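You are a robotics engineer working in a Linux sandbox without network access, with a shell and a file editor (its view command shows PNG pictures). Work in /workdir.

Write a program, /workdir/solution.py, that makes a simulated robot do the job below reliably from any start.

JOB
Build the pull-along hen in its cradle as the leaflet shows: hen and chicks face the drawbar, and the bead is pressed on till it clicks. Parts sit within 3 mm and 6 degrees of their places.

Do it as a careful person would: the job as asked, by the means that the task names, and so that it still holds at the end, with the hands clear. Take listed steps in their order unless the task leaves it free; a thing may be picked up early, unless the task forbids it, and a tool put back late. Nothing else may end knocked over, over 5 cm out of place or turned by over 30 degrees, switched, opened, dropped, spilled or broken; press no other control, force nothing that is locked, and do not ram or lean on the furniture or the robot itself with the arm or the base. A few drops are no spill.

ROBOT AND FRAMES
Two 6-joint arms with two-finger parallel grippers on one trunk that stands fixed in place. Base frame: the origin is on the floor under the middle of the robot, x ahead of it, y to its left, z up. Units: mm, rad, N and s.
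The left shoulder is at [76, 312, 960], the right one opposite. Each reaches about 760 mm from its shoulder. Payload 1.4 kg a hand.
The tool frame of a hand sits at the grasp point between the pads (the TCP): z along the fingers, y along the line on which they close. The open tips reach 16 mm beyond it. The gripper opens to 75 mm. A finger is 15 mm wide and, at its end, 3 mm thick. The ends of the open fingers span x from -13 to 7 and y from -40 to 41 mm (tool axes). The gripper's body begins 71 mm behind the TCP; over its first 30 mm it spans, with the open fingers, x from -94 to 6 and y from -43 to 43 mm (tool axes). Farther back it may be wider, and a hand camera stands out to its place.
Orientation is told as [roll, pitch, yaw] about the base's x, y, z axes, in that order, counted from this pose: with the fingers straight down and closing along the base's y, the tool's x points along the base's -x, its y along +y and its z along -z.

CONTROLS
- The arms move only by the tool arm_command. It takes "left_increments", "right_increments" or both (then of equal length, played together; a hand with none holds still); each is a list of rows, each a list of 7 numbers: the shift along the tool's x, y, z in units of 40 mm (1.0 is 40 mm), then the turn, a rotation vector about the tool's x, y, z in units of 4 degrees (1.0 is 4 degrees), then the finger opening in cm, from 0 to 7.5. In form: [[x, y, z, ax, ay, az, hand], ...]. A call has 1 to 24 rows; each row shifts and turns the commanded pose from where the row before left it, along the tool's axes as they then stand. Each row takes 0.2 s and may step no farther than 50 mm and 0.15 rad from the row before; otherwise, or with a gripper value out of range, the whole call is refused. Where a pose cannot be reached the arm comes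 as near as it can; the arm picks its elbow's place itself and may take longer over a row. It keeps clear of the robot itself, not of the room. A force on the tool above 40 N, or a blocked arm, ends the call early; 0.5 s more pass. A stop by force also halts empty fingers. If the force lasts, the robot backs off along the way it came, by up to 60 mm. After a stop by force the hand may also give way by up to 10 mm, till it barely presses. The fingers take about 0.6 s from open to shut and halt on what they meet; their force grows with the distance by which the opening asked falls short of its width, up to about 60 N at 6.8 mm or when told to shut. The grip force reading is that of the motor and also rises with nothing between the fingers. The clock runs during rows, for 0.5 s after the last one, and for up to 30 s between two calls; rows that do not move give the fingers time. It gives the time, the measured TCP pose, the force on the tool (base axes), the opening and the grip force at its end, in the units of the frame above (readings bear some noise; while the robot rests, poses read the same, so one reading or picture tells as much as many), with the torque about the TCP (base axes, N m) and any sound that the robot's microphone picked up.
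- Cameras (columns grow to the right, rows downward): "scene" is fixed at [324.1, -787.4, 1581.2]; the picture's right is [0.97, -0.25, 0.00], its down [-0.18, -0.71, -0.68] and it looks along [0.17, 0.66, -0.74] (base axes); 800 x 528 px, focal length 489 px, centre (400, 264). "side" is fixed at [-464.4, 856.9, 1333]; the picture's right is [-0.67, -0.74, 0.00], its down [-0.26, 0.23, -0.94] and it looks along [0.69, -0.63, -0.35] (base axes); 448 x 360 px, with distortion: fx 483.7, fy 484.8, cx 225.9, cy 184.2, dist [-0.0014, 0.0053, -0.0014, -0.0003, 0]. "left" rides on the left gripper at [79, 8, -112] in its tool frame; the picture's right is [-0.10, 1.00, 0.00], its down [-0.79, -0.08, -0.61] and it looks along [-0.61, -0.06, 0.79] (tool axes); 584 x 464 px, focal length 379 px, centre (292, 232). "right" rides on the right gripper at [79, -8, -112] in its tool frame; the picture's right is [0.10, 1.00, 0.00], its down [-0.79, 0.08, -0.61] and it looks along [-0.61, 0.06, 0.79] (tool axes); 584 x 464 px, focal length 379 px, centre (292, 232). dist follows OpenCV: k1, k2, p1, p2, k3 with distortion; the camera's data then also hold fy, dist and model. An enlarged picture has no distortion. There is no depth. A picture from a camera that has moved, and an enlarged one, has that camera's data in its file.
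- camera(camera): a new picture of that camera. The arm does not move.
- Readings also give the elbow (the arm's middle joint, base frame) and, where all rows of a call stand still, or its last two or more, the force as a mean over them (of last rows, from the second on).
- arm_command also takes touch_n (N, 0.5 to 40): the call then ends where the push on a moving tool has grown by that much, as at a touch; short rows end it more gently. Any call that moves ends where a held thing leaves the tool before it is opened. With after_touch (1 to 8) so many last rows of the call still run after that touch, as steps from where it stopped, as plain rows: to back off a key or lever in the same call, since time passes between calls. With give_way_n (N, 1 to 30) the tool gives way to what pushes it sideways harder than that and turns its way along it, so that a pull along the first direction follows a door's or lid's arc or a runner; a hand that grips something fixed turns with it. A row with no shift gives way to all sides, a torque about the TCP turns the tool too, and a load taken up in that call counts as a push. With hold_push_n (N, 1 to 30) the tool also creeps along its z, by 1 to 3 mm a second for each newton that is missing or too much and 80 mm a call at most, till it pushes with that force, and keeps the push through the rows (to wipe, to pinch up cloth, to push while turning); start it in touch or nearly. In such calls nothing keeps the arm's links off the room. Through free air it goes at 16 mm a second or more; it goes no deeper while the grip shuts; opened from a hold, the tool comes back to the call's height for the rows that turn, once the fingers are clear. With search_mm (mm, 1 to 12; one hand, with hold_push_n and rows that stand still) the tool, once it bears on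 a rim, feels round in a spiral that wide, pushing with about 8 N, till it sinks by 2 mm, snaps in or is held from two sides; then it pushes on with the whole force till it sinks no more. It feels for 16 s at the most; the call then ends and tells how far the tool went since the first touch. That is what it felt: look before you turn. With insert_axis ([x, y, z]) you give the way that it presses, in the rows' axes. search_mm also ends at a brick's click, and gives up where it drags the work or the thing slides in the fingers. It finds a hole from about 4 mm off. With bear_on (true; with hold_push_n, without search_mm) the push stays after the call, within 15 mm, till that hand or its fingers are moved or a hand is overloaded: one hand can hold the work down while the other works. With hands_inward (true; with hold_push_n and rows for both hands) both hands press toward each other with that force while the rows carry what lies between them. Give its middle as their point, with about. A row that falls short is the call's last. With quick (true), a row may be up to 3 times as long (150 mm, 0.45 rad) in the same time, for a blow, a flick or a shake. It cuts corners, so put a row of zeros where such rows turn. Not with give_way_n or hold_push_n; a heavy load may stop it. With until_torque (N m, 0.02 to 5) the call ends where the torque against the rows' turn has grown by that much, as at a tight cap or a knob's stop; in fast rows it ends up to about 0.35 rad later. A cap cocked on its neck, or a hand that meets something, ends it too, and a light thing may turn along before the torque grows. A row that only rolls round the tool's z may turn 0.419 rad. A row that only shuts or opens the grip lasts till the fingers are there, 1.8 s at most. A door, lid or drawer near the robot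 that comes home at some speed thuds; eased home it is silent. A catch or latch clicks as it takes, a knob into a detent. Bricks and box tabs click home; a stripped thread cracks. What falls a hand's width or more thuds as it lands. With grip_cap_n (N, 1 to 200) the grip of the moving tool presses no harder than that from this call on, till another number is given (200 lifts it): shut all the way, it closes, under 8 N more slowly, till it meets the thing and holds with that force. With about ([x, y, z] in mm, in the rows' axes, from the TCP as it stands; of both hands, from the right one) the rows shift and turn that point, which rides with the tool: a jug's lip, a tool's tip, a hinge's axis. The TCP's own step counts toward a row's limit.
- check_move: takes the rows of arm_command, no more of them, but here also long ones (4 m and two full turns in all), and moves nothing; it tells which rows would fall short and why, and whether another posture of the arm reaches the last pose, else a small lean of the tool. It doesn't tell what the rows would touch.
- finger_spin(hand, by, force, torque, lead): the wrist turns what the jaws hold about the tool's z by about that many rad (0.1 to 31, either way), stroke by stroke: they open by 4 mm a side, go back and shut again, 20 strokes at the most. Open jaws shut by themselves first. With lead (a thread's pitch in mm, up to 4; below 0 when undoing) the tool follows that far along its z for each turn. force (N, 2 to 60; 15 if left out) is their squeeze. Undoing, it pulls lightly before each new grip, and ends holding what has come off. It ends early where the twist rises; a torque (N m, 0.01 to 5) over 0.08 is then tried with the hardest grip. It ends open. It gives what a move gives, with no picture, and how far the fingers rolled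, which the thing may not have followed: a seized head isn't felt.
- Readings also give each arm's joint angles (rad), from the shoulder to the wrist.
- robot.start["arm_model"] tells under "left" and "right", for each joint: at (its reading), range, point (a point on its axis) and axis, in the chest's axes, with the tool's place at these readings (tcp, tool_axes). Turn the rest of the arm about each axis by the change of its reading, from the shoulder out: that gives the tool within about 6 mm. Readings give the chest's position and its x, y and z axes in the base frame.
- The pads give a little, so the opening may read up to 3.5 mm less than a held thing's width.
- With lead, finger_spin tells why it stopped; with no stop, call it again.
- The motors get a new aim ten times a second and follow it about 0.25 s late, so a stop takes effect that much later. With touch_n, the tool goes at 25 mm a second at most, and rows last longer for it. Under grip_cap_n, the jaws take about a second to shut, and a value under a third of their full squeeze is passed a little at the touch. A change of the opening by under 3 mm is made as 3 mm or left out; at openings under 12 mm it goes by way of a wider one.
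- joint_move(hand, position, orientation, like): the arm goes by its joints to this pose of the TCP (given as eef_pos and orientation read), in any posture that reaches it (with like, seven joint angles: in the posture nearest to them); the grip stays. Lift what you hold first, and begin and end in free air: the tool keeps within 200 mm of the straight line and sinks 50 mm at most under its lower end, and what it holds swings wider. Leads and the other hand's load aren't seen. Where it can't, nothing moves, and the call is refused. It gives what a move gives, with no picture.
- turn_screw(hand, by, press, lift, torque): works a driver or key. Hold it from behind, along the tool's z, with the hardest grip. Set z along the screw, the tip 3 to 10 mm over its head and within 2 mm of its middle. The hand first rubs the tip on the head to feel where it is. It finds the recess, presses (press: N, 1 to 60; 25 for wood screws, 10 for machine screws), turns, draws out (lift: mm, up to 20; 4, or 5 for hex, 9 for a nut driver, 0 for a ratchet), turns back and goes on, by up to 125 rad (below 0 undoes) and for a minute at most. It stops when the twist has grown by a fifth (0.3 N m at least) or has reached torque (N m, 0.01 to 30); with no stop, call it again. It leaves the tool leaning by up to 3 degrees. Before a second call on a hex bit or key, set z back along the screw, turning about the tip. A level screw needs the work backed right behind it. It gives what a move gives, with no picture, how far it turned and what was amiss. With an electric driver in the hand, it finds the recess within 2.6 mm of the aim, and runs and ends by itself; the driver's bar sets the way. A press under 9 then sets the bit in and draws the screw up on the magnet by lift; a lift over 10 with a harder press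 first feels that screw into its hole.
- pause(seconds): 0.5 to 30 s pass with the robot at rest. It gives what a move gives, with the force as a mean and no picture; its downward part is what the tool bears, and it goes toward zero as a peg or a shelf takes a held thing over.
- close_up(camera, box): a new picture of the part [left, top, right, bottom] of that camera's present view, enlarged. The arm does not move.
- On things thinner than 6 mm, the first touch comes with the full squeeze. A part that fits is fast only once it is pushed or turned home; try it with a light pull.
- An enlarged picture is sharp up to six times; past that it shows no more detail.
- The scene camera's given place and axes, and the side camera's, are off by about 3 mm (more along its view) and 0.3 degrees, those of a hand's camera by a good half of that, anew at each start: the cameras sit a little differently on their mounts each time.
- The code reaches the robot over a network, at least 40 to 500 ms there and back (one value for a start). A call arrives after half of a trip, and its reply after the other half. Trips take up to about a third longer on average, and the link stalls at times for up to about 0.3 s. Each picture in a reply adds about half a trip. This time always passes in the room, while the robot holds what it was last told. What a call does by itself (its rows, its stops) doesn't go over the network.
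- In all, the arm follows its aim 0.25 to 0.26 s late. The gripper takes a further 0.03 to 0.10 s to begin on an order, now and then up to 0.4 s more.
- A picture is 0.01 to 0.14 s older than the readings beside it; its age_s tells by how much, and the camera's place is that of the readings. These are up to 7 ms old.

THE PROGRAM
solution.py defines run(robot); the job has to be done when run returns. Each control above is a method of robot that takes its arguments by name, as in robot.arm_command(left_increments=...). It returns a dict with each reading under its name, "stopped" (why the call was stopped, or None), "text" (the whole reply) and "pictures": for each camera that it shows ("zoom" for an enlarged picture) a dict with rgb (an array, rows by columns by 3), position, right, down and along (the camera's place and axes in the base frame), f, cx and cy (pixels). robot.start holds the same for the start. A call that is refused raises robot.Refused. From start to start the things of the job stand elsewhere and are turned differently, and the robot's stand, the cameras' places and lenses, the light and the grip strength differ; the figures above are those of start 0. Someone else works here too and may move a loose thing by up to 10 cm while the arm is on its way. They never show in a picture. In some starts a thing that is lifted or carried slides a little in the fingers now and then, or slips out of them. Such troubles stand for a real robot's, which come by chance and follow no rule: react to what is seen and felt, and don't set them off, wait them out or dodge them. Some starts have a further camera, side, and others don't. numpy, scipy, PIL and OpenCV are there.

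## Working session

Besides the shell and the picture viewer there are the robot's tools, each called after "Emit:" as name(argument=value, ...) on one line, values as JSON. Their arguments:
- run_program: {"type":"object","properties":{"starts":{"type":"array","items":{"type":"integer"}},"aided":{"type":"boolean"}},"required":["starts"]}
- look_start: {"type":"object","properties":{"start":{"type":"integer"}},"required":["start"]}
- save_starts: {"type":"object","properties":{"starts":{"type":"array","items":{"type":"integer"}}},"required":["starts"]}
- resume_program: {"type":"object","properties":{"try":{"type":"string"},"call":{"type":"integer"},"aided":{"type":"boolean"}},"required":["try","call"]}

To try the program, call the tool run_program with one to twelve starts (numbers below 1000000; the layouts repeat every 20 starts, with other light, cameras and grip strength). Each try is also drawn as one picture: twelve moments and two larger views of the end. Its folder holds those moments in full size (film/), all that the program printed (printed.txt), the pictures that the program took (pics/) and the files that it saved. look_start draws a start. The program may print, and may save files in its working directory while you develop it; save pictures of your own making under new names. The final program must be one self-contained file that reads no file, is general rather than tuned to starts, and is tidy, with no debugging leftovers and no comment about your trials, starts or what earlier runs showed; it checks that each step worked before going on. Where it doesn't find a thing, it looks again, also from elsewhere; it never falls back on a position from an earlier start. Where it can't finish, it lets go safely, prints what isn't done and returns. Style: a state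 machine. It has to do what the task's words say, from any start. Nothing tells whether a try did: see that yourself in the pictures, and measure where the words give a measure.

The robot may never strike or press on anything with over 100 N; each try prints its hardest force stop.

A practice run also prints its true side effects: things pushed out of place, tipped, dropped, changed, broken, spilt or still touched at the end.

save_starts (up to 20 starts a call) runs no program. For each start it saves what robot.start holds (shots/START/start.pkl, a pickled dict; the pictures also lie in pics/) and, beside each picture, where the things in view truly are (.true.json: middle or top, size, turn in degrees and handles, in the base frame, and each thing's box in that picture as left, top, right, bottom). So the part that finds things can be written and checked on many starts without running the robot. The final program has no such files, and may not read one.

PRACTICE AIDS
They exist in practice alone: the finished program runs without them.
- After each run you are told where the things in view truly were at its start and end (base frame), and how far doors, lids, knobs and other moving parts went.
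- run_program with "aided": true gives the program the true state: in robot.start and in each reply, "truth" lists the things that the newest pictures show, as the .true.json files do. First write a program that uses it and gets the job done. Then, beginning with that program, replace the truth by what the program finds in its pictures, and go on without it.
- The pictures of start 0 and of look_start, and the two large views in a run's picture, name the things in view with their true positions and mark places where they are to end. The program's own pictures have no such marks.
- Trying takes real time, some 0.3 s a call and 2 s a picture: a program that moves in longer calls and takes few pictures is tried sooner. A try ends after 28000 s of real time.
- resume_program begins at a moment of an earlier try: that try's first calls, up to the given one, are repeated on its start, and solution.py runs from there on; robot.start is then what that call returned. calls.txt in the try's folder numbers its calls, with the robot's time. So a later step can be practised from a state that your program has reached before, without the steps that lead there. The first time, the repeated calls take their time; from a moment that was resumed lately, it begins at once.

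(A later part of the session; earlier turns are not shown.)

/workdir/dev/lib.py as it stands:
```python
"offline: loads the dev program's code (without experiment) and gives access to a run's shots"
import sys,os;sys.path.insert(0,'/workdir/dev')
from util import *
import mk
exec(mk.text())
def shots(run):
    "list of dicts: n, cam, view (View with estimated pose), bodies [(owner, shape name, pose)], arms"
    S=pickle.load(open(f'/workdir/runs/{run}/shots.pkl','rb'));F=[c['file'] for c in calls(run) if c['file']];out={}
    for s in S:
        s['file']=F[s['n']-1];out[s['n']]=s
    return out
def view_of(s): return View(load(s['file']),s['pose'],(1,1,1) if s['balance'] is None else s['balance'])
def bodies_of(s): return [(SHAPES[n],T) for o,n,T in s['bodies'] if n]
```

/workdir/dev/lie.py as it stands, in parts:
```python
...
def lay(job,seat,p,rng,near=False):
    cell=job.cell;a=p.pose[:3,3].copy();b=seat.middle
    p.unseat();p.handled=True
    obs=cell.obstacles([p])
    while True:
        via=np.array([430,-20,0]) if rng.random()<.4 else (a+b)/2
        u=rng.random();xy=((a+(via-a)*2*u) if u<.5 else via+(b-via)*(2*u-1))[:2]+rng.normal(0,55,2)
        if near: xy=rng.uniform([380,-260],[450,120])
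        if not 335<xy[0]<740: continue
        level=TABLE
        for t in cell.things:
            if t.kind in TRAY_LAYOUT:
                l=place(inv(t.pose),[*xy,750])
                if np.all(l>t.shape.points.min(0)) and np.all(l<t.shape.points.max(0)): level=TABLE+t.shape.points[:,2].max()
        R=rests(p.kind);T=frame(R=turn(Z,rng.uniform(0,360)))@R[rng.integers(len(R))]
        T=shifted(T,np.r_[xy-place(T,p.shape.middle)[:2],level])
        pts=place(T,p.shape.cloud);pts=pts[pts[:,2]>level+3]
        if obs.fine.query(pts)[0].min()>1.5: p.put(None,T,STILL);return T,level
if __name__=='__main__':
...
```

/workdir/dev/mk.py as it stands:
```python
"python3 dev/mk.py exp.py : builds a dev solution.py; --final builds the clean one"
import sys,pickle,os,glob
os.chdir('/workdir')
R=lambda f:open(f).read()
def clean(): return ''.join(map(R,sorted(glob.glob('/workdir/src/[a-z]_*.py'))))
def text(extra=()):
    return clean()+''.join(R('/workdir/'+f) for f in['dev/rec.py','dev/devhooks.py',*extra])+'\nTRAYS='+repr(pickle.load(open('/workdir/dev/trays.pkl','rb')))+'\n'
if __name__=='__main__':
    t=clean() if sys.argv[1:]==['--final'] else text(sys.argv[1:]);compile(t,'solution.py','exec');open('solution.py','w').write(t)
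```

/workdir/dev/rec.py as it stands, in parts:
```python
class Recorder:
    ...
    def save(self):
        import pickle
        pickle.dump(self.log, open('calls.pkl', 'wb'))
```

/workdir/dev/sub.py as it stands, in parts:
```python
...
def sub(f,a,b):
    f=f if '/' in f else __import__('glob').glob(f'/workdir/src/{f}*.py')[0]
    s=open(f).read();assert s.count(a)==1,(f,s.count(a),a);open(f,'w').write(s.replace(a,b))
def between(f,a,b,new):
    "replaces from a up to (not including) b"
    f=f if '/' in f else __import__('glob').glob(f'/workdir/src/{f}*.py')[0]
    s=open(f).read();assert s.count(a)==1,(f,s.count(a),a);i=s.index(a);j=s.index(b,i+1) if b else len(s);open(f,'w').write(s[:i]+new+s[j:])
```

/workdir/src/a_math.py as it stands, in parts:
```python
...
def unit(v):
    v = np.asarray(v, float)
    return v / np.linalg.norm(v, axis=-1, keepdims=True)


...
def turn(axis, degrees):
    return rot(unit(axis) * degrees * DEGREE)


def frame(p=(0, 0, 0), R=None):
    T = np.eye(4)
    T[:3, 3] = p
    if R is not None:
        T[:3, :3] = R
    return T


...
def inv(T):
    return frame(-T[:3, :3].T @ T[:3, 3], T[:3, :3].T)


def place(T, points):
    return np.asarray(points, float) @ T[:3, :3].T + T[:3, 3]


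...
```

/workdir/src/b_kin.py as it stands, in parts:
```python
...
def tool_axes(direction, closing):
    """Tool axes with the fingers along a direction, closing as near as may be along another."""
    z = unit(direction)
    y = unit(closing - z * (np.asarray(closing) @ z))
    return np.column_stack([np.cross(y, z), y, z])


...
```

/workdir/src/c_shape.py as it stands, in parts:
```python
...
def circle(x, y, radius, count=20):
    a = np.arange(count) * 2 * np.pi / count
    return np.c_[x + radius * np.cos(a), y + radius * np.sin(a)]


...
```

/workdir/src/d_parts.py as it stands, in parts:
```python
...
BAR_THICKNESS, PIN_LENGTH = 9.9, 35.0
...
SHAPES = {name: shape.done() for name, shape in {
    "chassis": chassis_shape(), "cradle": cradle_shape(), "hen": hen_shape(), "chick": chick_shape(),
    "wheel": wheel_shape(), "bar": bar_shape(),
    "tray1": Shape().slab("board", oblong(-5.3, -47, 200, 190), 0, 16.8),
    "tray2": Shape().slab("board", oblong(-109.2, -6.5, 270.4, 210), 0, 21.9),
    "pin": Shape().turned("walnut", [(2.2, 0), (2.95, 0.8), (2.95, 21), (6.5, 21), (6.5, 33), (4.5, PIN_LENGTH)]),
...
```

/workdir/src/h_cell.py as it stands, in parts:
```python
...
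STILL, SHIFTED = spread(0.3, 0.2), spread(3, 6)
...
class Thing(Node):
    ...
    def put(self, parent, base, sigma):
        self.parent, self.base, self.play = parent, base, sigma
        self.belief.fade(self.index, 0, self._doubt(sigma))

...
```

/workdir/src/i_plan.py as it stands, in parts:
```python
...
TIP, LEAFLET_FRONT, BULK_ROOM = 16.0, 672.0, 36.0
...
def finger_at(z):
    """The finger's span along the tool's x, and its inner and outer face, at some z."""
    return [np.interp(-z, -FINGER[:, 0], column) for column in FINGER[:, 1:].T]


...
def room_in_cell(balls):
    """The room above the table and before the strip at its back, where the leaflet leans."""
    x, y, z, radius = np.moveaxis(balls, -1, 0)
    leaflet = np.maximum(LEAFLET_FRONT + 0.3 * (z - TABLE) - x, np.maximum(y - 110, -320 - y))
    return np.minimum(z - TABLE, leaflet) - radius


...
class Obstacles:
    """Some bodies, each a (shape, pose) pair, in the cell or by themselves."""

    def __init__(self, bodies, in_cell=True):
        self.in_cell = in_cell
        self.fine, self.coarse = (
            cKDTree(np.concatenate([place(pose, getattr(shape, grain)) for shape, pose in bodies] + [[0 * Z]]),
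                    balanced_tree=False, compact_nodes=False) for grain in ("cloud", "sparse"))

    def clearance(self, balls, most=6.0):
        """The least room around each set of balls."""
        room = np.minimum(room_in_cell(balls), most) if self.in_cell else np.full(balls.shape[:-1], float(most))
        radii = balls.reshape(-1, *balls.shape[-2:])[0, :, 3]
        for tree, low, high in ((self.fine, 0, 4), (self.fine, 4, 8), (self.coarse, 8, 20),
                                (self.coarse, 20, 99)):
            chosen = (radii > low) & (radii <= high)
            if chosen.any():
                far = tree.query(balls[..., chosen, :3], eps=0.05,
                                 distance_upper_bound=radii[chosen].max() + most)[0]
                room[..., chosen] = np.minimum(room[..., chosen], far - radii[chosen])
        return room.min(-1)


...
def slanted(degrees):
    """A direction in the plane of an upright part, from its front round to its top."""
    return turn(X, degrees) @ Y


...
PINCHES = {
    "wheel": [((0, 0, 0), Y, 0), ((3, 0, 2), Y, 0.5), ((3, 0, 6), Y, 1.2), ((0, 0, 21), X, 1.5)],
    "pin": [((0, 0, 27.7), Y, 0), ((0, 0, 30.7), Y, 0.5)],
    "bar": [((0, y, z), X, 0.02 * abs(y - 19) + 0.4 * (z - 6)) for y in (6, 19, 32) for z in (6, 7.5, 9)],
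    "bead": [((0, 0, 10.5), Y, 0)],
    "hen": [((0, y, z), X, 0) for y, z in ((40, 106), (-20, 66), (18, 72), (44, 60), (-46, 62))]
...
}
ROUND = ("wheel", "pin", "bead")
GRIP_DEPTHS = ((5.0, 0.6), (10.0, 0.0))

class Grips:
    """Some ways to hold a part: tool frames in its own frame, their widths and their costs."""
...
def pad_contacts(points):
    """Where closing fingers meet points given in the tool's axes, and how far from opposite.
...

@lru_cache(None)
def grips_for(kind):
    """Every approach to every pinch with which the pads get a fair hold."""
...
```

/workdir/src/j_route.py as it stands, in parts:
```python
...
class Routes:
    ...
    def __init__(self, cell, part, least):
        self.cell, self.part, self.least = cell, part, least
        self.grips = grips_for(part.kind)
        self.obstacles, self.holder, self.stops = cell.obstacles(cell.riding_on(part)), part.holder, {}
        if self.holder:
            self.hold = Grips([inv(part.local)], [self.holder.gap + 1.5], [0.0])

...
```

View /tmp/lf.png

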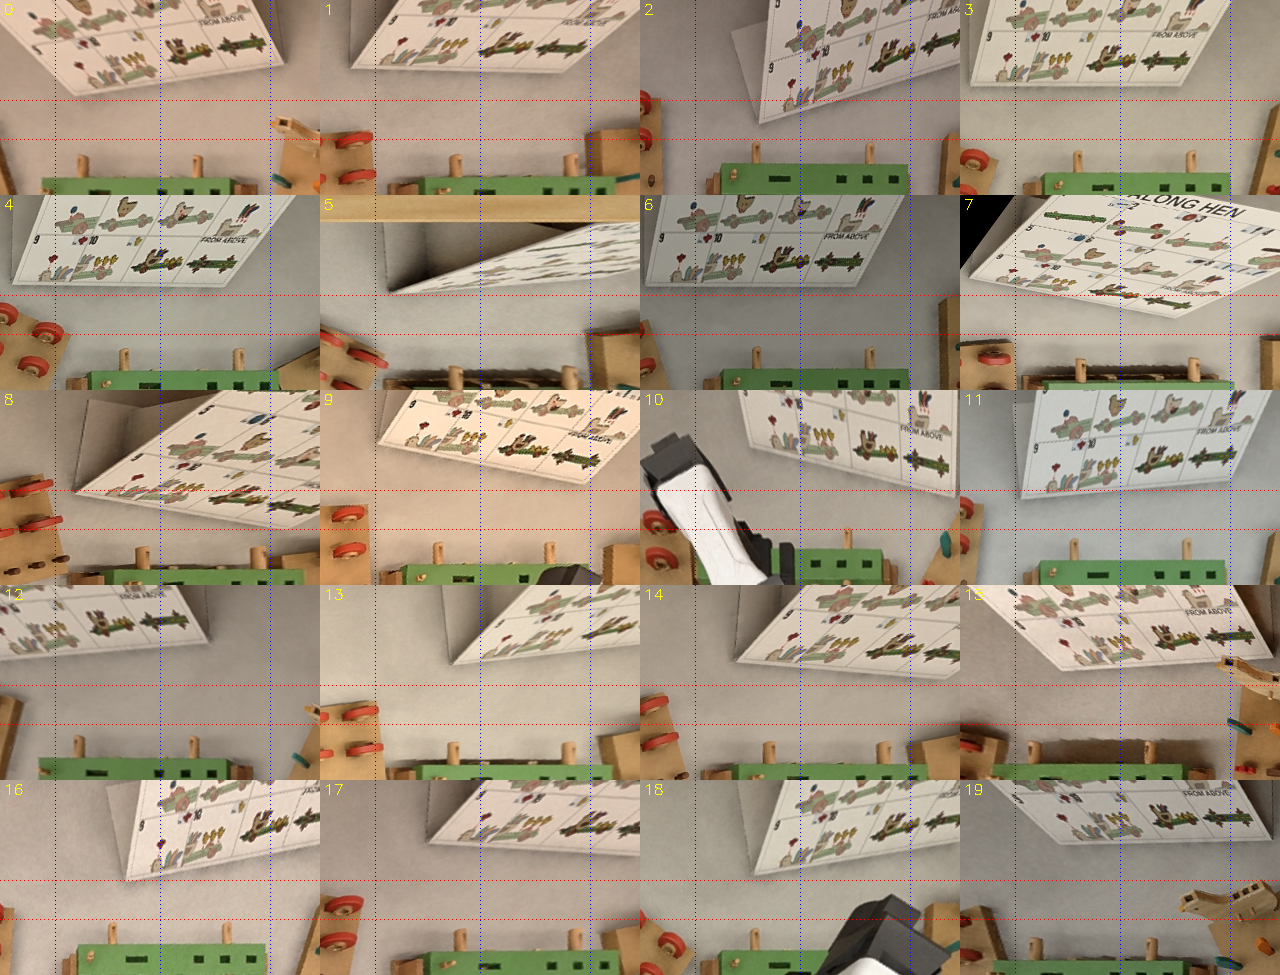

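```bash
cd /workdir/dev; cat > pin_search.py <<'E'
from lib import *
from PIL import Image
tiles=[]
for kind in 'hen wing teal orange blue comb chick'.split():
    sh=SHAPES[kind];res=[];mid=sh.middle;r=sh.radius
    half={'hen':10.4,'chick':7}.get(kind,4.9);x0=half-2.4 if kind!='hen' else 5
    cloud=sh.cloud[(sh.cloud[:,0]>x0-6)&(sh.cloud[:,0]<half+.5)]
    for a in range(0,180,3):
        c=slanted(a);w=slanted(a+90)
        for s in np.arange(-r,r,1.5):
            p=np.r_[x0,mid[1:]]+s*w
            tool=frame(p,tool_axes(-X,c))@frame([.67,0,5-TIP])
            P=place(inv(tool),cloud)
            if not (np.abs(P[:,0])<3).any(): continue
            k=pad_contacts(P)
            if k and k[1]<6 and 5<k[0][0]-k[0][1]<63:
                tool2=frame(p,tool_axes(-X,-c))@frame([.67,0,5-TIP]);k2=pad_contacts(place(inv(tool2),cloud))
                if k2 and k2[1]<6: res.append((a,s,*(p+c*sum(k[0])/2)[1:],k[0][0]-k[0][1],k[1]))
    res=np.array(res);S=150/r;im=np.full((320,320,3),255,np.uint8)
    px=lambda y,z:(int(160+(y-mid[1])*S),int(160-(z-mid[2])*S))
    for _,y,z in cloud: cv2.circle(im,px(y,z),1,(200,200,200),-1)
    left=np.ones(len(res),bool);print(kind)
    D=(np.abs((res[:,None,0]-res[:,0]+90)%180-90)<10)&(cdist(res[:,2:4],res[:,2:4])<5)
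    while left.any():
        n=(D*left*(1.2-res[:,5]/6)).sum(1)*left-res[:,5]*.2-1e3*~left;k=n.argmax()
        a,s,y,z,w,sk=res[k];print('  ',(round(y,1),round(z,1)),int(a),'w',round(w,1),'skew',round(sk,1),'n',round(n[k],1))
        c=slanted(a);cv2.line(im,px(y-c[1]*w/2,z-c[2]*w/2),px(y+c[1]*w/2,z+c[2]*w/2),(255,0,0),1)
        left&=~((np.abs((res[:,0]-a+90)%180-90)<20)&(np.hypot(res[:,2]-y,res[:,3]-z)<10))
    tiles.append(im)
tiles.append(tiles[0]*0)
Image.fromarray(np.vstack([np.hstack(tiles[:4]),np.hstack(tiles[4:])])).save('/tmp/p.png')
E
python3 pin_search.py | sed 's/np.float64//g'; grep -n "in_cell\|LEAFLET_FRONT\|def obstacles" -A0 ../src/*.py; sed -n 1,110p ../src/h_cell.py
```

```text
hen
   ((49.3), (113.5)) 162 w 49.5 skew 1.6 n 27.4
   ((43.7), (99.2)) 156 w 49.4 skew 0.9 n 25.9
   ((0.2), (-15.2)) 3 w 41.8 skew 0.5 n 23.1
   ((48.6), (108.2)) 141 w 51.2 skew 0.8 n 6.1
   ((-0.5), (-4.2)) 0 w 55.5 skew 0.0 n 3.6
wing
   ((9.1), (0.1)) 99 w 37.9 skew 0.8 n 55.2
   ((-0.0), (2.8)) 27 w 49.6 skew 0.3 n 42.9
   ((-1.3), (8.2)) 168 w 59.1 skew 0.3 n 35.3
   ((-5.9), (-1.3)) 96 w 35.5 skew 0.6 n 21.2
   ((6.1), (-2.3)) 48 w 45.7 skew 0.3 n 19.0
   ((17.9), (-2.0)) 78 w 35.8 skew 1.6 n 16.7
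   ((-7.1), (-4.9)) 150 w 58.5 skew 3.1 n 7.8
   ((-5.5), (2.6)) 66 w 41.1 skew 0.7 n 7.2
   ((3.5), (-7.8)) 12 w 51.1 skew 0.1 n 5.5
   ((7.4), (-0.8)) 78 w 38.2 skew 0.8 n 1.7
   ((-3.9), (12.3)) 21 w 48.8 skew 0.2 n 1.7
   ((-16.4), (-2.2)) 93 w 32.5 skew 0.2 n 1.1
   ((11.3), (2.7)) 123 w 39.8 skew 1.9 n 0.5
teal
   ((-2.3), (40.6)) 3 w 20.9 skew 0.6 n 55.8
   ((-0.2), (0.0)) 0 w 15.5 skew 0.0 n 40.5
   ((-0.8), (25.7)) 6 w 19.8 skew 0.4 n 35.5
   ((-0.2), (-11.0)) 177 w 10.4 skew 0.1 n 17.7
   ((-0.4), (10.5)) 0 w 15.8 skew 0.0 n 6.9
   ((-4.5), (55.6)) 9 w 17.7 skew 0.9 n 0.9
orange
   ((-10.4), (39.3)) 24 w 21.0 skew 0.2 n 50.7
   ((-0.0), (0.6)) 6 w 15.6 skew 0.1 n 40.9
   ((-4.3), (25.6)) 24 w 19.9 skew 0.9 n 24.8
   ((-0.1), (-15.0)) 0 w 9.9 skew 0.0 n 23.6
blue
   ((-18.2), (30.8)) 48 w 20.7 skew 0.4 n 52.0
   ((-0.6), (-0.3)) 12 w 15.6 skew 0.7 n 31.0
   ((-0.1), (-14.6)) 0 w 9.9 skew 0.0 n 26.3
   ((-9.2), (21.0)) 39 w 20.3 skew 2.2 n 5.7
   ((-6.0), (15.0)) 111 w 61.5 skew 1.5 n 1.1
   ((-25.5), (32.6)) 69 w 20.5 skew 0.6 n 1.0
comb
   ((0.6), (6.1)) 90 w 34.5 skew 0.5 n 54.5
   ((0.3), (10.3)) 3 w 37.8 skew 0.0 n 50.0
   ((5.8), (2.8)) 48 w 34.2 skew 0.2 n 44.2
   ((-5.9), (2.3)) 132 w 33.8 skew 0.4 n 39.1
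   ((8.4), (13.4)) 129 w 27.3 skew 0.1 n 28.3
   ((-6.2), (11.9)) 51 w 27.7 skew 0.5 n 23.9
   ((-2.1), (6.0)) 153 w 34.4 skew 0.0 n 20.3
   ((2.7), (5.2)) 24 w 34.9 skew 0.1 n 15.0
   ((-0.1), (-13.7)) 0 w 12.0 skew 0.0 n 13.4
   ((17.2), (7.9)) 87 w 16.6 skew 0.5 n 11.7
   ((-17.5), (7.8)) 93 w 16.7 skew 0.3 n 9.8
   ((-8.3), (18.2)) 27 w 26.4 skew 0.2 n 6.9
   ((9.3), (18.8)) 153 w 26.2 skew 0.1 n 5.5
   ((4.4), (3.3)) 69 w 33.2 skew 3.6 n -0.1
chick
   ((1.1), (9.4)) 12 w 36.8 skew 0.0 n 44.5
   ((9.2), (15.2)) 87 w 62.2 skew 0.0 n 40.7
   ((0.2), (-14.4)) 3 w 18.4 skew 0.4 n 32.2
   ((3.0), (22.1)) 36 w 50.5 skew 0.6 n 30.0
   ((-6.4), (6.2)) 126 w 51.2 skew 0.5 n 23.8
   ((-2.4), (15.9)) 153 w 43.7 skew 0.1 n 23.3
   ((11.7), (39.4)) 168 w 27.7 skew 4.6 n 22.5
   ((1.8), (30.9)) 9 w 46.9 skew 0.7 n 21.5
   ((10.0), (9.0)) 60 w 59.8 skew 0.1 n 16.5
   ((-6.5), (25.9)) 63 w 51.4 skew 0.0 n 3.6
   ((-4.3), (39.0)) 21 w 41.9 skew 0.3 n 3.3
   ((0.1), (26.7)) 165 w 41.4 skew 0.0 n 1.2
   ((-1.3), (15.6)) 87 w 62.6 skew 0.4 n 1.0
   ((-18.6), (4.3)) 105 w 45.3 skew 4.2 n -0.4
../src/h_cell.py:126:    def obstacles(self, without=(), extra=()):
--
../src/i_plan.py:5:TIP, LEAFLET_FRONT, BULK_ROOM = 16.0, 672.0, 36.0
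--
../src/i_plan.py:63:def room_in_cell(balls):
--
../src/i_plan.py:66:    leaflet = np.maximum(LEAFLET_FRONT + 0.3 * (z - TABLE) - x, np.maximum(y - 110, -320 - y))
--
../src/i_plan.py:77:    def __init__(self, bodies, in_cell=True):
../src/i_plan.py:78:        self.in_cell = in_cell
--
../src/i_plan.py:85:        room = np.minimum(room_in_cell(balls), most) if self.in_cell else np.full(balls.shape[:-1], float(most))
--
../src/j_route.py:133:    return Obstacles(hand_bodies(np.eye(4), gap), in_cell=False)
--
../src/j_route.py:327:    good = (room > 5.5) & (Obstacles([(SHAPES["hen"], np.eye(4))], in_cell=False).clearance(palms, 12) > 9)


# ---------------------------------------------------------------- the cell

TABLE, WINDOW = 740.0, 65.0
TABLE_GREY = np.array([165.0, 161.0, 156.0])
FEWEST_EDGES, SURE, PLAIN = 15, 0.55, 0.72
PICTURE_FLOOR = spread(0.12, 0.05)
STILL, SHIFTED = spread(0.3, 0.2), spread(3, 6)
FIXTURES = ("cradle", "chassis", "tray1", "tray2")


def on_table(mm, degrees):
    """The spread of something that can only slide and turn on its base."""
    return spread([mm, mm, 0.03 * min(mm, 10)], [0.02, 0.02, degrees])


PINCH_POINT = frame([0, 0, 8])
SLID = spread([4, 0.6, 4], [3, 10, 3])


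class Thing(Node):
    """A part or a fixture, with its shape. A held part's doubts are given along the hand's axes."""

    def __init__(self, belief, kind, parent, base, sigma):
        super().__init__(belief, parent, base, sigma)
        self.kind, self.shape = kind, SHAPES[kind]
        self.found, self.handled, self.play = True, False, sigma
        self.seat = self.origin = None

    @property
    def holder(self):
        return self.parent if isinstance(self.parent, Arm) else None

    @property
    def known(self):
        return all(thing.found for thing in lineage(self))

    @property
    def wander(self):
        """How far it may go when something disturbs it."""
        if self.holder:
            return SLID
        if self.kind == "chassis":
            return spread(1.5, [0.5, 5, 0.4])
        return SHIFTED if self.parent or self.kind not in FIXTURES else on_table(12, 4)

    def _doubt(self, sigma):
        axes = twists(inv(self.base) @ PINCH_POINT) if self.holder else np.eye(6)
        return axes * sigma ** 2 @ axes.T

    def put(self, parent, base, sigma):
        self.parent, self.base, self.play = parent, base, sigma
        self.belief.fade(self.index, 0, self._doubt(sigma))

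    def loosen(self, sigma):
        if not isinstance(self.parent, Thing):
            self.base, self.belief.x[self.index] = self.local, 0
        self.belief.fade(self.index, 1, self._doubt(sigma))

    def jostle(self):
        """It may have moved within the play that it has on its host, and so may they on theirs."""
        for thing in lineage(self)[1:]:
            self.belief.fade(thing.index, 0.7, 0.7 * thing.play)

    def unseat(self):
        if self.seat:
            self.seat.part, self.seat, self.origin = None, None, self.seat


class Camera(Node):
    def __init__(self, belief, name, picture, arm=None):
        if arm is None:
            super().__init__(belief, None, camera_pose(picture), spread([3, 3, 6], 0.4))
        else:
            super().__init__(belief, arm, inv(arm.read) @ camera_pose(picture), spread(2, 0.3))
        self.name, self.balance = name, None
        self.lens = View(picture)
        self.view(picture)

    def covers(self, point):
        seen = place(inv(self.pose), point)
        return seen[2] > 40 and self.lens.inside(self.lens.pixels(seen), 10)

    def view(self, picture):
        if self.balance is None:
            self.balance = white_balance(View(picture, self.pose))
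        return View(picture, self.pose, (1, 1, 1) if self.balance is None else self.balance)


def white_balance(view):
    """Gains that make the table grey, or None if too little of it is seen."""
    spots = np.array([(x, y, TABLE) for x in range(350, 760, 10) for y in range(-600, 450, 10)])
    pixels = view.project(spots)
    pixels = pixels[view.inside(pixels)]
    if len(pixels) < 200:
        return None
    colours = view.sample(pixels[:, None])[:, 0]
    colours = colours[(np.linalg.norm(hues(colours)[:, :2], axis=1) < 0.28)
                      & (colours.mean(1) > 0.6 * np.percentile(colours.mean(1), 80))]
    if len(colours) < 100:
        return None
    grey = np.median(colours, 0)
    return TABLE_GREY / grey


class Cell:
    """The robot, the things on the table, and what is known of them."""

    def __init__(self, robot):
```

View /tmp/p.png

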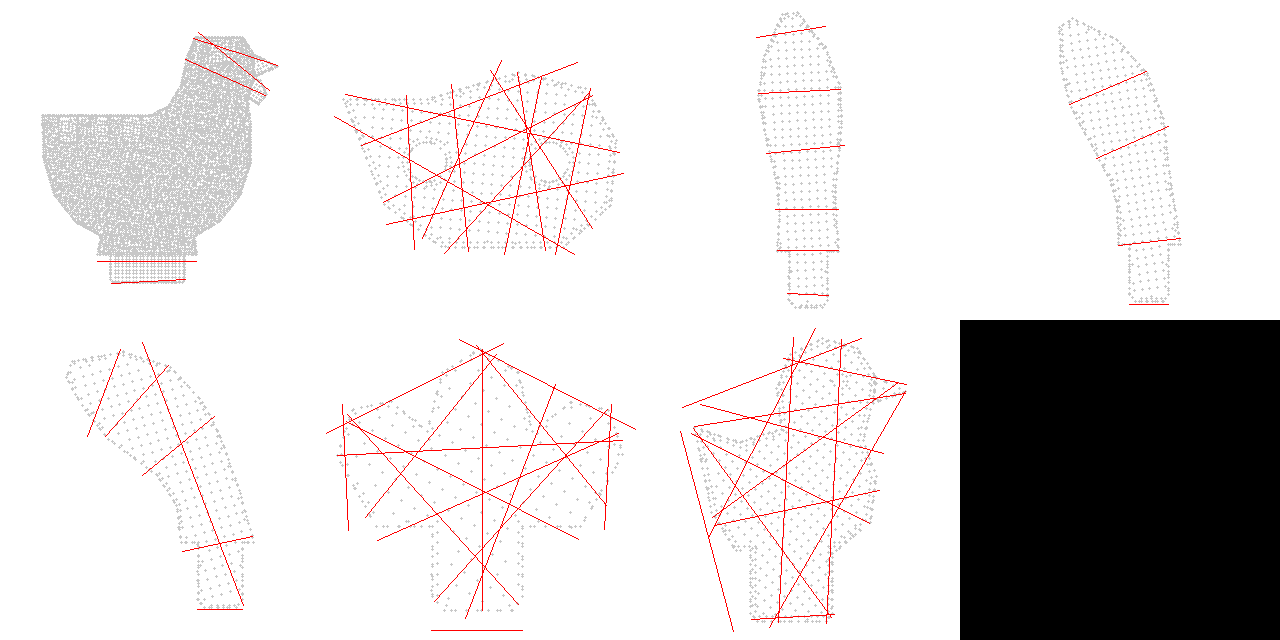

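```bash
cd /workdir; cp -r src /tmp/src_056; cat dev/sub.py; sed -n 110,215p src/h_cell.py; sed -n 80,190p src/g_arm.py
```

```text
import os;os.chdir('/workdir')
def sub(f,a,b):
    f=f if '/' in f else __import__('glob').glob(f'/workdir/src/{f}*.py')[0]
    s=open(f).read();assert s.count(a)==1,(f,s.count(a),a);open(f,'w').write(s.replace(a,b))
def between(f,a,b,new):
    "replaces from a up to (not including) b"
    f=f if '/' in f else __import__('glob').glob(f'/workdir/src/{f}*.py')[0]
    s=open(f).read();assert s.count(a)==1,(f,s.count(a),a);i=s.index(a);j=s.index(b,i+1) if b else len(s);open(f,'w').write(s[:i]+new+s[j:])
    def __init__(self, robot):
        self.robot, self.belief = robot, Belief()
        self.arms = {side: Arm(robot, self.belief, side) for side in ("left", "right")}
        self.arms["left"].other, self.arms["right"].other = self.arms["right"], self.arms["left"]
        self.cameras = {name: Camera(self.belief, name, picture, self.arms.get(name))
                        for name, picture in robot.start["pictures"].items()}
        self.things, self.chassis = [], None

    def add(self, kind, parent, base, sigma):
        self.things.append(Thing(self.belief, kind, parent, base, sigma))
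        return self.things[-1]

    def riding_on(self, node):
        """A thing and all that it carries."""
        return [node] + [t for child in self.things if child.parent is node for t in self.riding_on(child)]

    def obstacles(self, without=(), extra=()):
        return Obstacles([(t.shape, t.pose) for t in self.things if t.known and t not in without] + [*extra])

    def bodies(self, camera=None):
        """Everything that a camera can see, by its owner."""
        owned = [(thing, thing.shape, thing.pose) for thing in self.things if thing.known]
        for arm in self.arms.values():
            owned += [(arm, shape, pose) for shape, pose in arm_bodies(arm)
                      if shape is not SHAPES["lens"] or camera is None or camera.parent is not arm]
        return [owner for owner, _, _ in owned], [(shape, pose) for _, shape, pose in owned]

    def snap(self, name, target=None, window=WINDOW):
        """A new picture; enlarged to so many mm around a point, if one is given."""
        camera = self.cameras[name]
        if target is None:
            return camera, camera.view(self.robot.camera(camera=name)["pictures"][name])
        lens, point = camera.lens, place(inv(camera.pose), target)
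        size = np.array([lens.width, lens.height])
        half = size / 2 * np.clip(2 * window * lens.f / max(point[2], 1) / lens.height, 1 / 6, 1)
        middle = np.clip(lens.pixels(point), half, size - half)
        box = [int(round(v)) for v in (*(middle - half), *(middle + half))]
        return camera, camera.view(self.robot.close_up(camera=name, box=box)["pictures"]["zoom"])

    def fit(self, shot, node, slack=STILL, blind=False):
        """Looks for a node, with what it carries, near where it should be; if blind, within slack only."""
        camera, view = shot
        view.pose = camera.pose
        owners, bodies = self.bodies(camera)
        group = self.riding_on(node) if isinstance(node, Thing) else [node]
        movers, leaders = ([i for i, owner in enumerate(owners) if owner in some] for some in (group, [node]))
        doubt = np.diag(slack ** 2) + (0 if blind else 1.5 * doubt_between(node, camera, node.pose))
        return Fit(view, bodies, movers, node.pose, doubt, None if blind else leaders)

    def learn(self, shot, node):
        """The farther a fit departs from what is known, the more of its edges must bear it out."""
        fit = self.fit(shot, node)
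        if min(fit.support, fit.detail + 0.25) < np.interp(apart(fit.start, fit.pose)[0], (2, 4.5), (0, 0.75)):
            fit.sureness = min(fit.sureness, SURE)
        if fit.expected >= FEWEST_EDGES and fit.sureness > SURE:
            self.belief.learn(relative_rows(node, shot[0], fit.start), fit.information, fit.pull, PICTURE_FLOOR)
        return fit

    def measure(self, shots, node):
        """Fits a node in pictures of the same moment, and learns from them.

        It counts as having moved only if that fits them clearly better.
        Tells whether it was found, or None if the pictures leave that open.
        """
        belief, base = self.belief, getattr(node, "base", None)
        before, outcomes = (belief.x, belief.P), []
        for first in [None, *range(len(shots))]:
            belief.x, belief.P, node.base = before[0].copy(), before[1].copy(), base
            if first is not None:
                node.loosen(node.wander)
            fits = [self.learn(shot, node) for shot in shots[first:] + shots[:first or 0]]
            fits = [fit for fit in fits if fit.expected >= FEWEST_EDGES]
            merit = np.mean([min(fit.support, fit.sureness) for fit in fits] or [0])
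            best = max([fit.sureness for fit in fits] or [PLAIN])
            found = None if SURE < best <= PLAIN else bool(best > PLAIN)
            outcomes.append((merit - 0.17 * (first is not None), found, belief.x, belief.P, node.base))
            if first is None and (merit > PLAIN or not fits or not isinstance(node, Thing)):
                break
        if max(outcome[0] for outcome in outcomes) < 0.5:
            outcomes = outcomes[:1]
        _, found, belief.x, belief.P, node.base = max(outcomes, key=lambda outcome: outcome[0])
        return found

    def recalibrate(self):
        """Opens what has been learnt of the arms and the cameras to doubt, and learns it anew from wide views."""
        for node in (*self.arms.values(), *self.cameras.values()):
            self.belief.fade(node.index, 1, 0.4 * self.belief.first_doubt[node.index])
        for name, camera in self.cameras.items():
            if camera.parent:
                self.look([name], [camera.parent, self.chassis])
            else:
                self.look([name], [self.chassis], self.chassis.pose[:3, 3], 200)

    def look(self, names, nodes, *zoom):
        shots = [self.snap(name, *zoom) for name in names if not zoom or self.cameras[name].covers(zoom[0])]
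        return [self.measure(shots, node) for node in nodes]


def lineage(thing):
    """A thing and those it rides on, from the bottom up."""
    return (lineage(thing.parent) if isinstance(thing.parent, Thing) else []) + [thing]


def stack(thing):
    """The same without the cradle, which stays where it is."""
    return [member for member in lineage(thing) if member.kind != "cradle"]
        return rows

    def pose_at(self, q):
        return self.chain.tool(q) @ self._model(q, 0.0)[0]

    def reading_for(self, T, play=0.0, rounds=3):
        read = T
        for _ in range(rounds):
            read = T @ inv(self._model(self.chain.solve(read)[0], play)[0])
        return read

    def solve(self, T):
        """Joint readings for a true pose, and the room left to the arm's limits."""
        return self.chain.solve(self.reading_for(T, rounds=2))

    def reach(self, tools):
        """The same, more roughly, for many poses at once."""
        x = self.belief.x[self.index]
        foot = frame(self.chain.foot)
        lean = nudged(foot, x[24:30] + [0, 0, 0, 0, FOOT_TILT, 0]) @ inv(foot)
        return self.chain.solve(inv(lean) @ tools, x[6:12] + JOINT_SAG)

    def _send(self, steps, **options):
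        rows = [[*(step / ROW_UNITS), self.opening / 10] for step in steps]
        reply = self.robot.arm_command(**{self.side + "_increments": rows}, **options)
        self.note(reply)
        self.other.note(reply)
        self.heard += reply["text"]
        if reply["stopped"] or "would meet" in reply["text"]:
            self.aim, self.pressing = self.read, False
            self._bend(np.zeros(6), 2.0)
            raise Setback(f"the {self.side} arm was stopped: {reply['stopped'] or 'too near the robot'}")

    def _bend(self, torque, doubt):
        """The links bend under the joints' torque, which the readings do not show."""
        self.belief.fade(self.flex, 0, FLEX_DOUBT * doubt)
        self.belief.x[self.flex] = offset(self.chain.tool(self.q), self.chain.tool(self.q - torque * LINK_GIVE))

    def drive(self, readings, pace=30.0, pressing=False):
        """Moves through poses given as readings, by at most pace mm a row, and comes to rest.

        Each joint is led by its friction. The next move makes up for a share of what this one
        misses, unless the tool is pressing.
        """
        postures = self.chain.solve(np.array(readings))[0]
        leads = np.diff(postures, axis=0, prepend=[self.q]).clip(-JOINT_FRICTION, JOINT_FRICTION)
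        here, steps = self.aim, []
        for goal in map(self.chain.tool, postures + leads):
            distance, angle = apart(here, goal)
            count = int(max(1, np.ceil(max(distance / pace, angle / min(8.0, pace / 4 + 0.5)))))
            way = [between(here, goal, k / count) for k in range(count + 1)]
            steps += [offset(a, b) for a, b in zip(way, way[1:])]
            here = goal
        share = 0.0 if pressing else np.interp(apart(self.aim, here)[0], (10, 100), (0.35, 0.7))
        steps += [np.zeros(6)]
        for first in range(0, len(steps), 24):
            self._send(steps[first:first + 24])
        self.aim = nudged(here, share * offset(self.chain.tool(postures[-1]), self.read))
        self.pressing = pressing
        self._bend(np.zeros(6), 3.0 * pressing)

    def go(self, *poses, **how):
        """Moves in straight lines, taking up the play of the first joint."""
        headings = np.diff([self.q[0] - self.play] + [self.solve(T)[0][0] for T in poses])
        plays = np.clip(2 * headings, -JOINT_PLAY, JOINT_PLAY)
        self.drive([self.reading_for(T, play) for T, play in zip(poses, plays)], **how)

    def miss(self, T, point=(0, 0, 0)):
        """How far a point on the tool is from where it would be at T."""
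        return place(self.pose, point) - place(T, point)

    def settle(self, T, within, point=(0, 0, 0), axes=None):
        """Goes to a pose until it lands near enough along some axes, asking less each time."""
        axes = T[:3, :3] if axes is None else axes
        for slack in np.linspace(1, 3.5, 10):
            if self.force > self.idle_force + BLOCKED:
                self.pressing = True
                raise Setback(f"the {self.side} hand has met something")
            if np.linalg.norm(self.miss(T, point) @ axes / within) < slack and apart(self.pose, T)[1] < 1.2 * slack:
                return
            self.go(T, pace=5)
        raise Setback(f"the {self.side} hand does not get to its place")

    def press(self, T, force, point=(0, 0, 0), pace=6.0):
        """Aims beyond a pose by as much as the joints give when a point on the tool exerts a force."""
        q = self.chain.solve(self.reading_for(T, self.play))[0]
        points, axes, read = self.chain.joints(q)
        torque = np.cross(axes, place(read, point) - points) @ force
        self.drive([self.chain.tool(q + torque / JOINT_STIFFNESS + torque * LINK_GIVE)], pace=pace, pressing=True)
        self._bend(torque, 3.0 + np.linalg.norm(force))

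    def relax(self):
        """Stops pressing."""
        if self.pressing:
            self.drive([self.reading_for(self.pose, self.play)])

    def get_clear(self):
        """Stops pressing and leaves close quarters by the way noted on entering them."""
        self.relax()
        escape, self.escape = self.escape, None
        if escape is not None:
            self.go(shifted(self.pose, escape), pace=6)

    def spread_to(self, opening):
        self.opening = float(np.clip(opening, 0, WIDE_OPEN))
        self._send([np.zeros(6)], grip_cap_n=200)

    def shut(self, force):
        self.opening = 0.0
        self._send([np.zeros(6)], grip_cap_n=force)
        self._send([np.zeros(6)] * 2)
```

```bash
cd /workdir/dev; python3 - <<'E'
from sub import *
sub('i_plan','''ROUND = ("wheel", "pin", "bead")
''','''# Further pinches, for a part that has fallen.
SPARE_PINCHES = {
    "pin": [((0, 0, 10), Y, 3), ((0, 0, PIN_LENGTH / 2), Z, 6)],
    "bar": [((0, y, 5), Z, 2) for y in (-9, 19, 32)],
    "hen": [((0, 0, -10), Y, 5), ((0, -0.5, 1), Y, 5)],
    "wing": [((0, -5.9, -1.3), slanted(96), 3), ((0, 0, 2.8), slanted(27), 4), ((0, 6.1, -2.3), slanted(48), 4)],
    "teal": [((0, -0.8, 27), slanted(6), 3), ((0, 0, -10), Y, 3)],
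    "orange": [((0, -4.3, 25.6), slanted(24), 3), ((0, 0, -10), Y, 3)],
    "blue": [((0, -9.2, 21), slanted(39), 3), ((0, 0, -10), Y, 3)],
    "comb": [((0, 0.4, 6), Z, 2), ((0, 0, -8.5), Y, 3), ((0, 5.8, 2.8), slanted(48), 5), ((0, -5.9, 2.3), slanted(132), 5)],
    "chick": [((0, 1.1, 9.4), slanted(12), 3), ((0, 0, -10), Y, 3), ((0, -2.4, 15.9), slanted(153), 5)],
}
ROUND = ("wheel", "pin", "bead")
''')
between('i_plan','''@lru_cache(None)
def grips_for(kind):''','''@lru_cache(None)
def likenesses''','''def approaches(point, closing, cost, fallen):
    """Points and directions for a pinch, with their costs; a lying part is also pinched nearer its top."""
    start = unit(np.cross(closing, Y if abs(closing[0]) > 0.5 else X))
    ways = [turn(closing, angle) @ start for angle in range(0, 360, 3)]
    yield from ((point, way, cost) for way in ways)
    for x in (-4, -2.5, 2.5, 4) if fallen and point[0] == closing[0] == 0 else ():
        yield from ((point + x * X, way, cost + 0.4 * abs(x)) for way in ways[::2] if way[0] * np.sign(x) < -0.4)


@lru_cache(None)
def grips_for(kind, fallen):
    """Every approach to every pinch with which the pads get a fair hold."""
    shape, found = SHAPES[kind], []
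    for pinch in PINCHES[kind] + SPARE_PINCHES.get(kind, []) * fallen:
        for (point, way, cost), side, (depth, extra) in itertools.product(approaches(*pinch, fallen), (1, -1), GRIP_DEPTHS):
            tool = (frame(point, tool_axes(way, side * pinch[1]))
                    @ frame([-0.7 * np.mean(finger_at(TIP - depth)[:2]), 0, depth - TIP]))
            x, _, z = place(inv(tool), shape.sparse).T
            if np.any((z < -60) & (x > -100) & ((x < 12) | (z < -90))):
                continue
            contacts = pad_contacts(place(inv(tool), shape.cloud))
            if contacts and contacts[1] < 10.5:
                (high, low), skew = contacts
                found.append((tool @ frame([0, (high + low) / 2, 0]), high - low,
                              cost + extra + max(skew - 5, 0) / 3))
    return Grips(*zip(*found))


''')
sub('j_','self.grips = grips_for(part.kind)','self.grips = grips_for(part.kind, part.fallen)')
sub('h_','self.found, self.handled, self.play = True, False, sigma','self.found, self.handled, self.fallen, self.play = True, False, False, sigma')
sub('i_plan','''def room_in_cell(balls):
    """The room above the table and before the strip at its back, where the leaflet leans."""''','''def room_in_cell(balls, depth):
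    """The room above the table and before the leaflet, which leans somewhere beyond that depth."""''')
sub('i_plan','np.maximum(LEAFLET_FRONT + 0.3','np.maximum(depth + 0.3')
sub('i_plan','''    """Some bodies, each a (shape, pose) pair, in the cell or by themselves."""

    def __init__(self, bodies, in_cell=True):
        self.in_cell = in_cell
''','''    """Some bodies, each a (shape, pose) pair, in a cell of some depth or by themselves."""

    def __init__(self, bodies, depth=None):
        self.depth = depth
''')
sub('i_plan','np.minimum(room_in_cell(balls), most) if self.in_cell','np.minimum(room_in_cell(balls, self.depth), most) if self.depth')
sub('j_','gap), in_cell=False)','gap))')
sub('j_','np.eye(4))], in_cell=False)','np.eye(4))])')
sub('h_','not in without] + [*extra])','not in without] + [*extra], self.depth)')
sub('h_','self.things, self.chassis = [], None','self.things, self.chassis, self.depth = [], None, LEAFLET_FRONT')
sub('dev/lie.py','p.handled=True','p.handled=p.fallen=True')
sub('dev/lie.py',"p.put(None,T,STILL);return","p.put(None,T,STILL);cell.depth=max(cell.depth,pts[:,0].max()+12);return")
sub('dev/lie.py',"R[rng.integers(len(R))]","R[rng.integers(len(R)) if p.kind not in('pin','bar','wheel') or rng.random()<.4 else 0]")
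E
grep -n "LEAFLET_FRONT" ../src/*.py; grep -ln "grips_for" *.py
export OMP_NUM_THREADS=1 NEAR=1; (timeout 570 python3 lie.py 12 0 wheel pin bar hen chick wing > /tmp/l1 2>&1 &  timeout 570 python3 lie.py 12 0 blue orange teal comb > /tmp/l2 2>&1; wait); cat /tmp/l1 /tmp/l2
```

```text
../src/h_cell.py:116:        self.things, self.chassis, self.depth = [], None, LEAFLET_FRONT
../src/i_plan.py:5:TIP, LEAFLET_FRONT, BULK_ROOM = 16.0, 672.0, 36.0
t14.py
t15.py
t30.py
t40.py
t7.py
wheel grip 1.0 route 1.0 t 64
pin grip 1.0 route 1.0 t 106
bar grip 1.0 route 1.0 t 8
hen grip 1.0 route 1.0 t 25
chick grip 1.0 route 1.0 t 29
wing grip 1.0 route 1.0 t 132
blue grip 1.0 route 1.0 t 26
orange grip 1.0 route 1.0 t 21
teal grip 1.0 route 1.0 t 17
comb grip 1.0 route 1.0 t 20
```

```bash
cd /workdir/dev; export OMP_NUM_THREADS=1; (timeout 570 python3 lie.py 24 1 wheel pin bar hen chick > /tmp/l1 2>&1 &  timeout 570 python3 lie.py 24 1 blue orange teal comb wing > /tmp/l2 2>&1; wait); cat /tmp/l1 /tmp/l2
```

```text
   wheel 8 [735. 103. 752.] up [-1.  0.  0.] grips 0 cost inf
wheel grip 0.96 route 0.96 t 138
   pin 2 [611. -23. 758.] up [-0.  0. -1.] grips 0 cost inf
pin grip 0.96 route 0.96 t 273
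bar grip 1.0 route 1.0 t 26
   hen 16 [ 643. -304.  765.] up [-1.  0.  0.] grips 0 cost inf
   hen 10 [ 655. -101.  765.] up [-1.  0.  0.] grips 0 cost inf
   hen 6 [ 710. -460.  787.] up [1. 0. 0.] grips 0 cost inf
   hen 0 [658. -57. 765.] up [-1.  0.  0.] grips 0 cost inf
   hen 6 [ 738. -505.  787.] up [1. 0. 0.] grips 0 cost inf
   hen 6 [ 687. -154.  765.] up [1. 0. 0.] grips 0 cost inf
   hen 13 [ 679. -257.  765.] up [1. 0. 0.] grips 0 cost inf
   hen 13 [ 659. -164.  765.] up [1. 0. 0.] grips 0 cost inf
hen grip 0.67 route 0.67 t 52
chick grip 1.0 route 1.0 t 65
   blue 17 [ 619. -147.  745.] up [1. 0. 0.] grips 0 cost inf
   blue 19 [ 631. -249.  745.] up [-1.  0.  0.] grips 0 cost inf
   blue 9 [ 625. -163.  745.] up [1. 0. 0.] grips 0 cost inf
   blue 13 [ 665. -207.  745.] up [1. 0. 0.] grips 0 cost inf
   blue 6 [ 711. -510.  767.] up [1. 0. 0.] grips 0 cost inf
blue grip 0.79 route 0.79 t 39
   orange 3 [ 697. -320.  745.] up [-1.  0.  0.] grips 0 cost inf
   orange 19 [ 620. -211.  745.] up [-1.  0.  0.] grips 0 cost inf
   orange 15 [ 674. -179.  745.] up [-1.  0.  0.] grips 0 cost inf
   orange 15 [ 714. -432.  767.] up [-1.  0.  0.] grips 0 cost inf
orange grip 0.83 route 0.83 t 47
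   teal 15 [ 668. -277.  745.] up [1. 0. 0.] grips 0 cost inf
   teal 0 [ 612. -235.  745.] up [1. 0. 0.] grips 0 cost inf
   teal 5 [ 487. -188.  745.] up [-1.  0.  0.] grips 0 cost inf
   teal 19 [ 665. -147.  745.] up [-1.  0.  0.] grips 0 cost inf
   teal 15 [ 720. -375.  767.] up [-1.  0.  0.] grips 0 cost inf
teal grip 0.79 route 0.79 t 49
   comb 10 [612. -44. 745.] up [1. 0. 0.] grips 0 cost inf
   comb 11 [ 607. -118.  745.] up [-1.  0.  0.] grips 0 cost inf
   comb 13 [ 651. -107.  745.] up [1. 0. 0.] grips 0 cost inf
comb grip 0.88 route 0.88 t 38
   wing 7 [631. -98. 745.] up [-1.  0.  0.] grips 0 cost inf
wing grip 0.96 route 0.96 t 233
```

```bash
cd /workdir/dev; cat base.py; cat b; cat full.py; cat res; cat s.py
```

```text
def traced(name):
    f=getattr(Job,name)
    def g(self):
        t=time.process_time();DEV['tag']=self.cell.robot.tag=name+' '+(self.seat.name if self.seat else '')
        if name=='choose' and DEV.get('ck',1) and hasattr(self.cell.robot,'log'): checkpoint(self,next((s.name for s in self.seats if not s.done),'end'))
        print(f'== {name} [{self.seat.name if self.seat else ""}] call {DEV.get("base",0)+len(self.cell.robot.log)-1} pic {DEV["n"]} cpu {t:.0f}');r=f(self)
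        if name in('choose','route') and r in(State.REACH,State.APPROACH):
            m=self.move;print('   ->',self.seat.name,m.arm.side,f'cost {m.cost:.1f}',('put '+m.seat.name+('' if m.seat is m.seat.whole else ' PERCH')+' '+str(six(offset(np.eye(4),m.pose)))) if m.grip is None else f'grip w {m.width:.1f} dir {(self.part.pose@m.grip)[:3,2]}'+(' MEET' if m.meeting is not None else ''))
        if name=='grasp': print('   in hand',six(offset(self.move.grip,inv(self.part.local))),'gap',round(self.move.arm.gap,1),'width',round(self.move.width,1))
        if name=='survey': print('   found',[(t.kind,t.pose[:3,3].round(1).tolist(),round(yaw_of(t.pose),1)) if t.found else t.kind+' MISSING' for t in self.cell.things if t.parent is None])
        if DEV.get('until') and name=='choose' and self.seat and self.seat.name==DEV['until']: return State.DONE
        if DEV.get('stop') and name=='recover' and sum(self.setbacks.values())>=DEV['stop']: return State.DONE
        return r
    setattr(Job,name,g)
for s in State:
    if hasattr(Job,s.name.lower()): traced(s.name.lower())
def err6(seat,pose):
    rel=inv(seat.pose)@pose;return six(offset(np.eye(4),rel@inv(nearest_likeness(seat.kind,rel))))
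def chassis6(cell): return six(cell.belief.x[cell.chassis.index])
_watch=Fitting.watch
def watch(self):
    try: _watch(self)
    finally: print('   watch',err6(self.seat,self.part.pose),'hold',six(offset(self.planned_hold,self.part.local)),'ch',chassis6(self.cell)[[0,1,4]])
Fitting.watch=watch
_adv=Fitting.advance
def adv(self,step,force):
    r=_adv(self,step,force);a=self.arm;print(f'   advance F {force} ->',err6(self.seat,self.part.pose),'read',np.array(a.robot.log[-1][2][a.side+'_ft_force']));return r
Fitting.advance=adv
_judge=Job.judge
def judge(self,seat,sides):
    r=_judge(self,seat,sides);print('   judge',seat.name,*sides,r and r.name,err6(seat,seat.part.pose));return r
Job.judge=judge
_settle=Arm.settle
def settle(self,*a,**k):
    n=len(self.robot.log);_settle(self,*a,**k);print(f'    # settle {self.side} {len(self.robot.log)-n} calls miss',self.miss(a[0],*a[2:3]))
Arm.settle=settle
_vp=viewpoint
def viewpoint(*a):
    r=_vp(*a);print(f'    # viewpoint {a[1].side} {r[1]:.2f}');return r
_press=Arm.press
def press(self,T,force,point=(0,0,0),**k):
    _press(self,T,force,point,**k)
    if self.gap<3: print('   bear',self.side,round(np.linalg.norm(force),1),'miss',self.miss(T,point),'z',round(place(self.pose,point)[2],1),'dir',T[:3,2])
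Arm.press=press
#!/bin/sh
cd /workdir && python3 dev/mk.py dev/base.py dev/$1.py
DEV['stop']=5
run=devrun(lambda robot:Job(robot).run())
#!/bin/sh
# dev/res RUN CALL [extra python] : builds a solution.py that resumes from a checkpoint
cd /workdir; cat > dev/_res.py <<EOF
DEV['stop']=1
def body(robot):
    job=restore(robot,'$1',$2);job.setbacks.clear()
    $3
    job.run(State.CHOOSE)
run=devrun(body)
EOF
dev/b _res
"python3 dev/s.py RUN : setbacks of every try of a run"
import sys,glob,re
for d in sorted(glob.glob(f'/workdir/runs/{sys.argv[1]}*')):
    try: L=open(d+'/log.txt').read().split('\n')
    except OSError: L=open(d+'/printed.txt').read().split('\n')
    head='';out=[];last=None
    for l in L:
        m=re.match(r'== (\w+) \[(.*)\] call (\d+) pic (\d+) cpu (\d+)',l)
        if m: last=m
        elif re.match(r'[A-Z_]+: ',l): out.append(f"  {last[3] if last else ''}/p{last[4] if last else ''} [{last[2] if last else ''}] {l[:110]}")
        elif 'thud' in l.lower() or 'Error' in l or 'MISSING' in l or l.startswith('TRUE'): out.append(f'  {last[3] if last else ""} '+l.strip()[:200])
        elif l.startswith(('Not done','The hen')): head=l[:60]
    print(d.split('/')[-1],head,f'calls {last[3]} pics {last[4]} cpu {last[5]}' if last else '');print('\n'.join(out[:int(sys.argv[2]) if len(sys.argv)>2 else 14]))
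```

```bash
cd /workdir/dev; cat mk.py; ls; grep -n "class Recorder" -A75 *.py | cut -d- -f3- | cut -c1-220 | head -120
```

```text
"python3 dev/mk.py exp.py : builds a dev solution.py; --final builds the clean one"
import sys,pickle,os,glob
os.chdir('/workdir')
R=lambda f:open(f).read()
def clean(): return ''.join(map(R,sorted(glob.glob('/workdir/src/[a-z]_*.py'))))
def text(extra=()):
    return clean()+''.join(R('/workdir/'+f) for f in['dev/rec.py','dev/devhooks.py',*extra])+'\nTRAYS='+repr(pickle.load(open('/workdir/dev/trays.pkl','rb')))+'\n'
if __name__=='__main__':
    t=clean() if sys.argv[1:]==['--final'] else text(sys.argv[1:]);compile(t,'solution.py','exec');open('solution.py','w').write(t)
_res.py
_x.py
b
base.py
bench.py
brief.py
calls.py
ck.py
costs.py
dets.py
devhooks.py
devparts.py
diag.py
e_vision_old.py
entries.py
errfit.py
errfit2.py
exp1.py
exp10.py
exp11.py
exp12.py
exp2.py
exp3.py
exp4.py
exp5.py
exp6.py
exp7.py
exp8.py
exp9.py
exp_dark.py
fake.py
findtest.py
fk
fric.py
fric2.py
fric3.py
fric4.py
ft.py
full.py
gaps.py
hand007.pkl
hand009_2.pkl
hand009_7.pkl
handfit.py
jl.py
k.py
kin0.py
l
lean.py
lib.py
lie.py
light.py
mk.py
mktrays.py
models.py
moves.py
opt.py
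paints.py
params.pkl
params0.py
params_v1.pkl
params_v2.pkl
params_v3.pkl
pin_search.py
plantest.py
play.py
plot.py
rec.py
refit.py
replay_cal.py
res
s.py
scenefit.pkl
shapefit.py
shapeopt.py
show.py
simple.py
slides.py
sq.py
stiff.py
sub.py
t1.py
t10.py
t11.py
t12.py
t13.py
t14.py
t15.py
t16.py
t17.py
t18.py
t2.py
t3.py
t30.py
t31.py
t32.py
t33.py
t34.py
t35.py
t36.py
t37.py
t38.py
t4.py
t40.py
t41.py
t5.py
t6.py
t7.py
t8.py
t9.py
tamps.py
trays.pkl
util.py
v
weak.py
why.py
worst.py
xlib.py
rec.py:3:class Recorder:
    """dev only: logs all calls"""
    def __init__(self, robot):
        self.robot = robot; self.start = robot.start; self.Refused = robot.Refused; self.log = []; self.npic = 0; self.tag = ''
        self.log.append(('start', {}, self.strip(robot.start), '', 0))
    def strip(self, r):
        o = {k: v for k, v in r.items() if k != 'pictures'}
        o['pictures'] = {c: {k: v for k, v in p.items() if k != 'rgb'} for c, p in r.get('pictures', {}).items()}
        return o
    def __getattr__(self, name):
        def call(**kw):
            import time; t0 = time.time(); r = getattr(self.robot, name)(**kw); r['wall'] = time.time() - t0; r['clock'] = time.time()
            if r.get('pictures'): self.npic += 1
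            self.log.append((name, kw, self.strip(r), self.tag, self.npic))
            return r
        return call
    def save(self):
        import pickle
        pickle.dump(self.log, open('calls.pkl', 'wb'))
```

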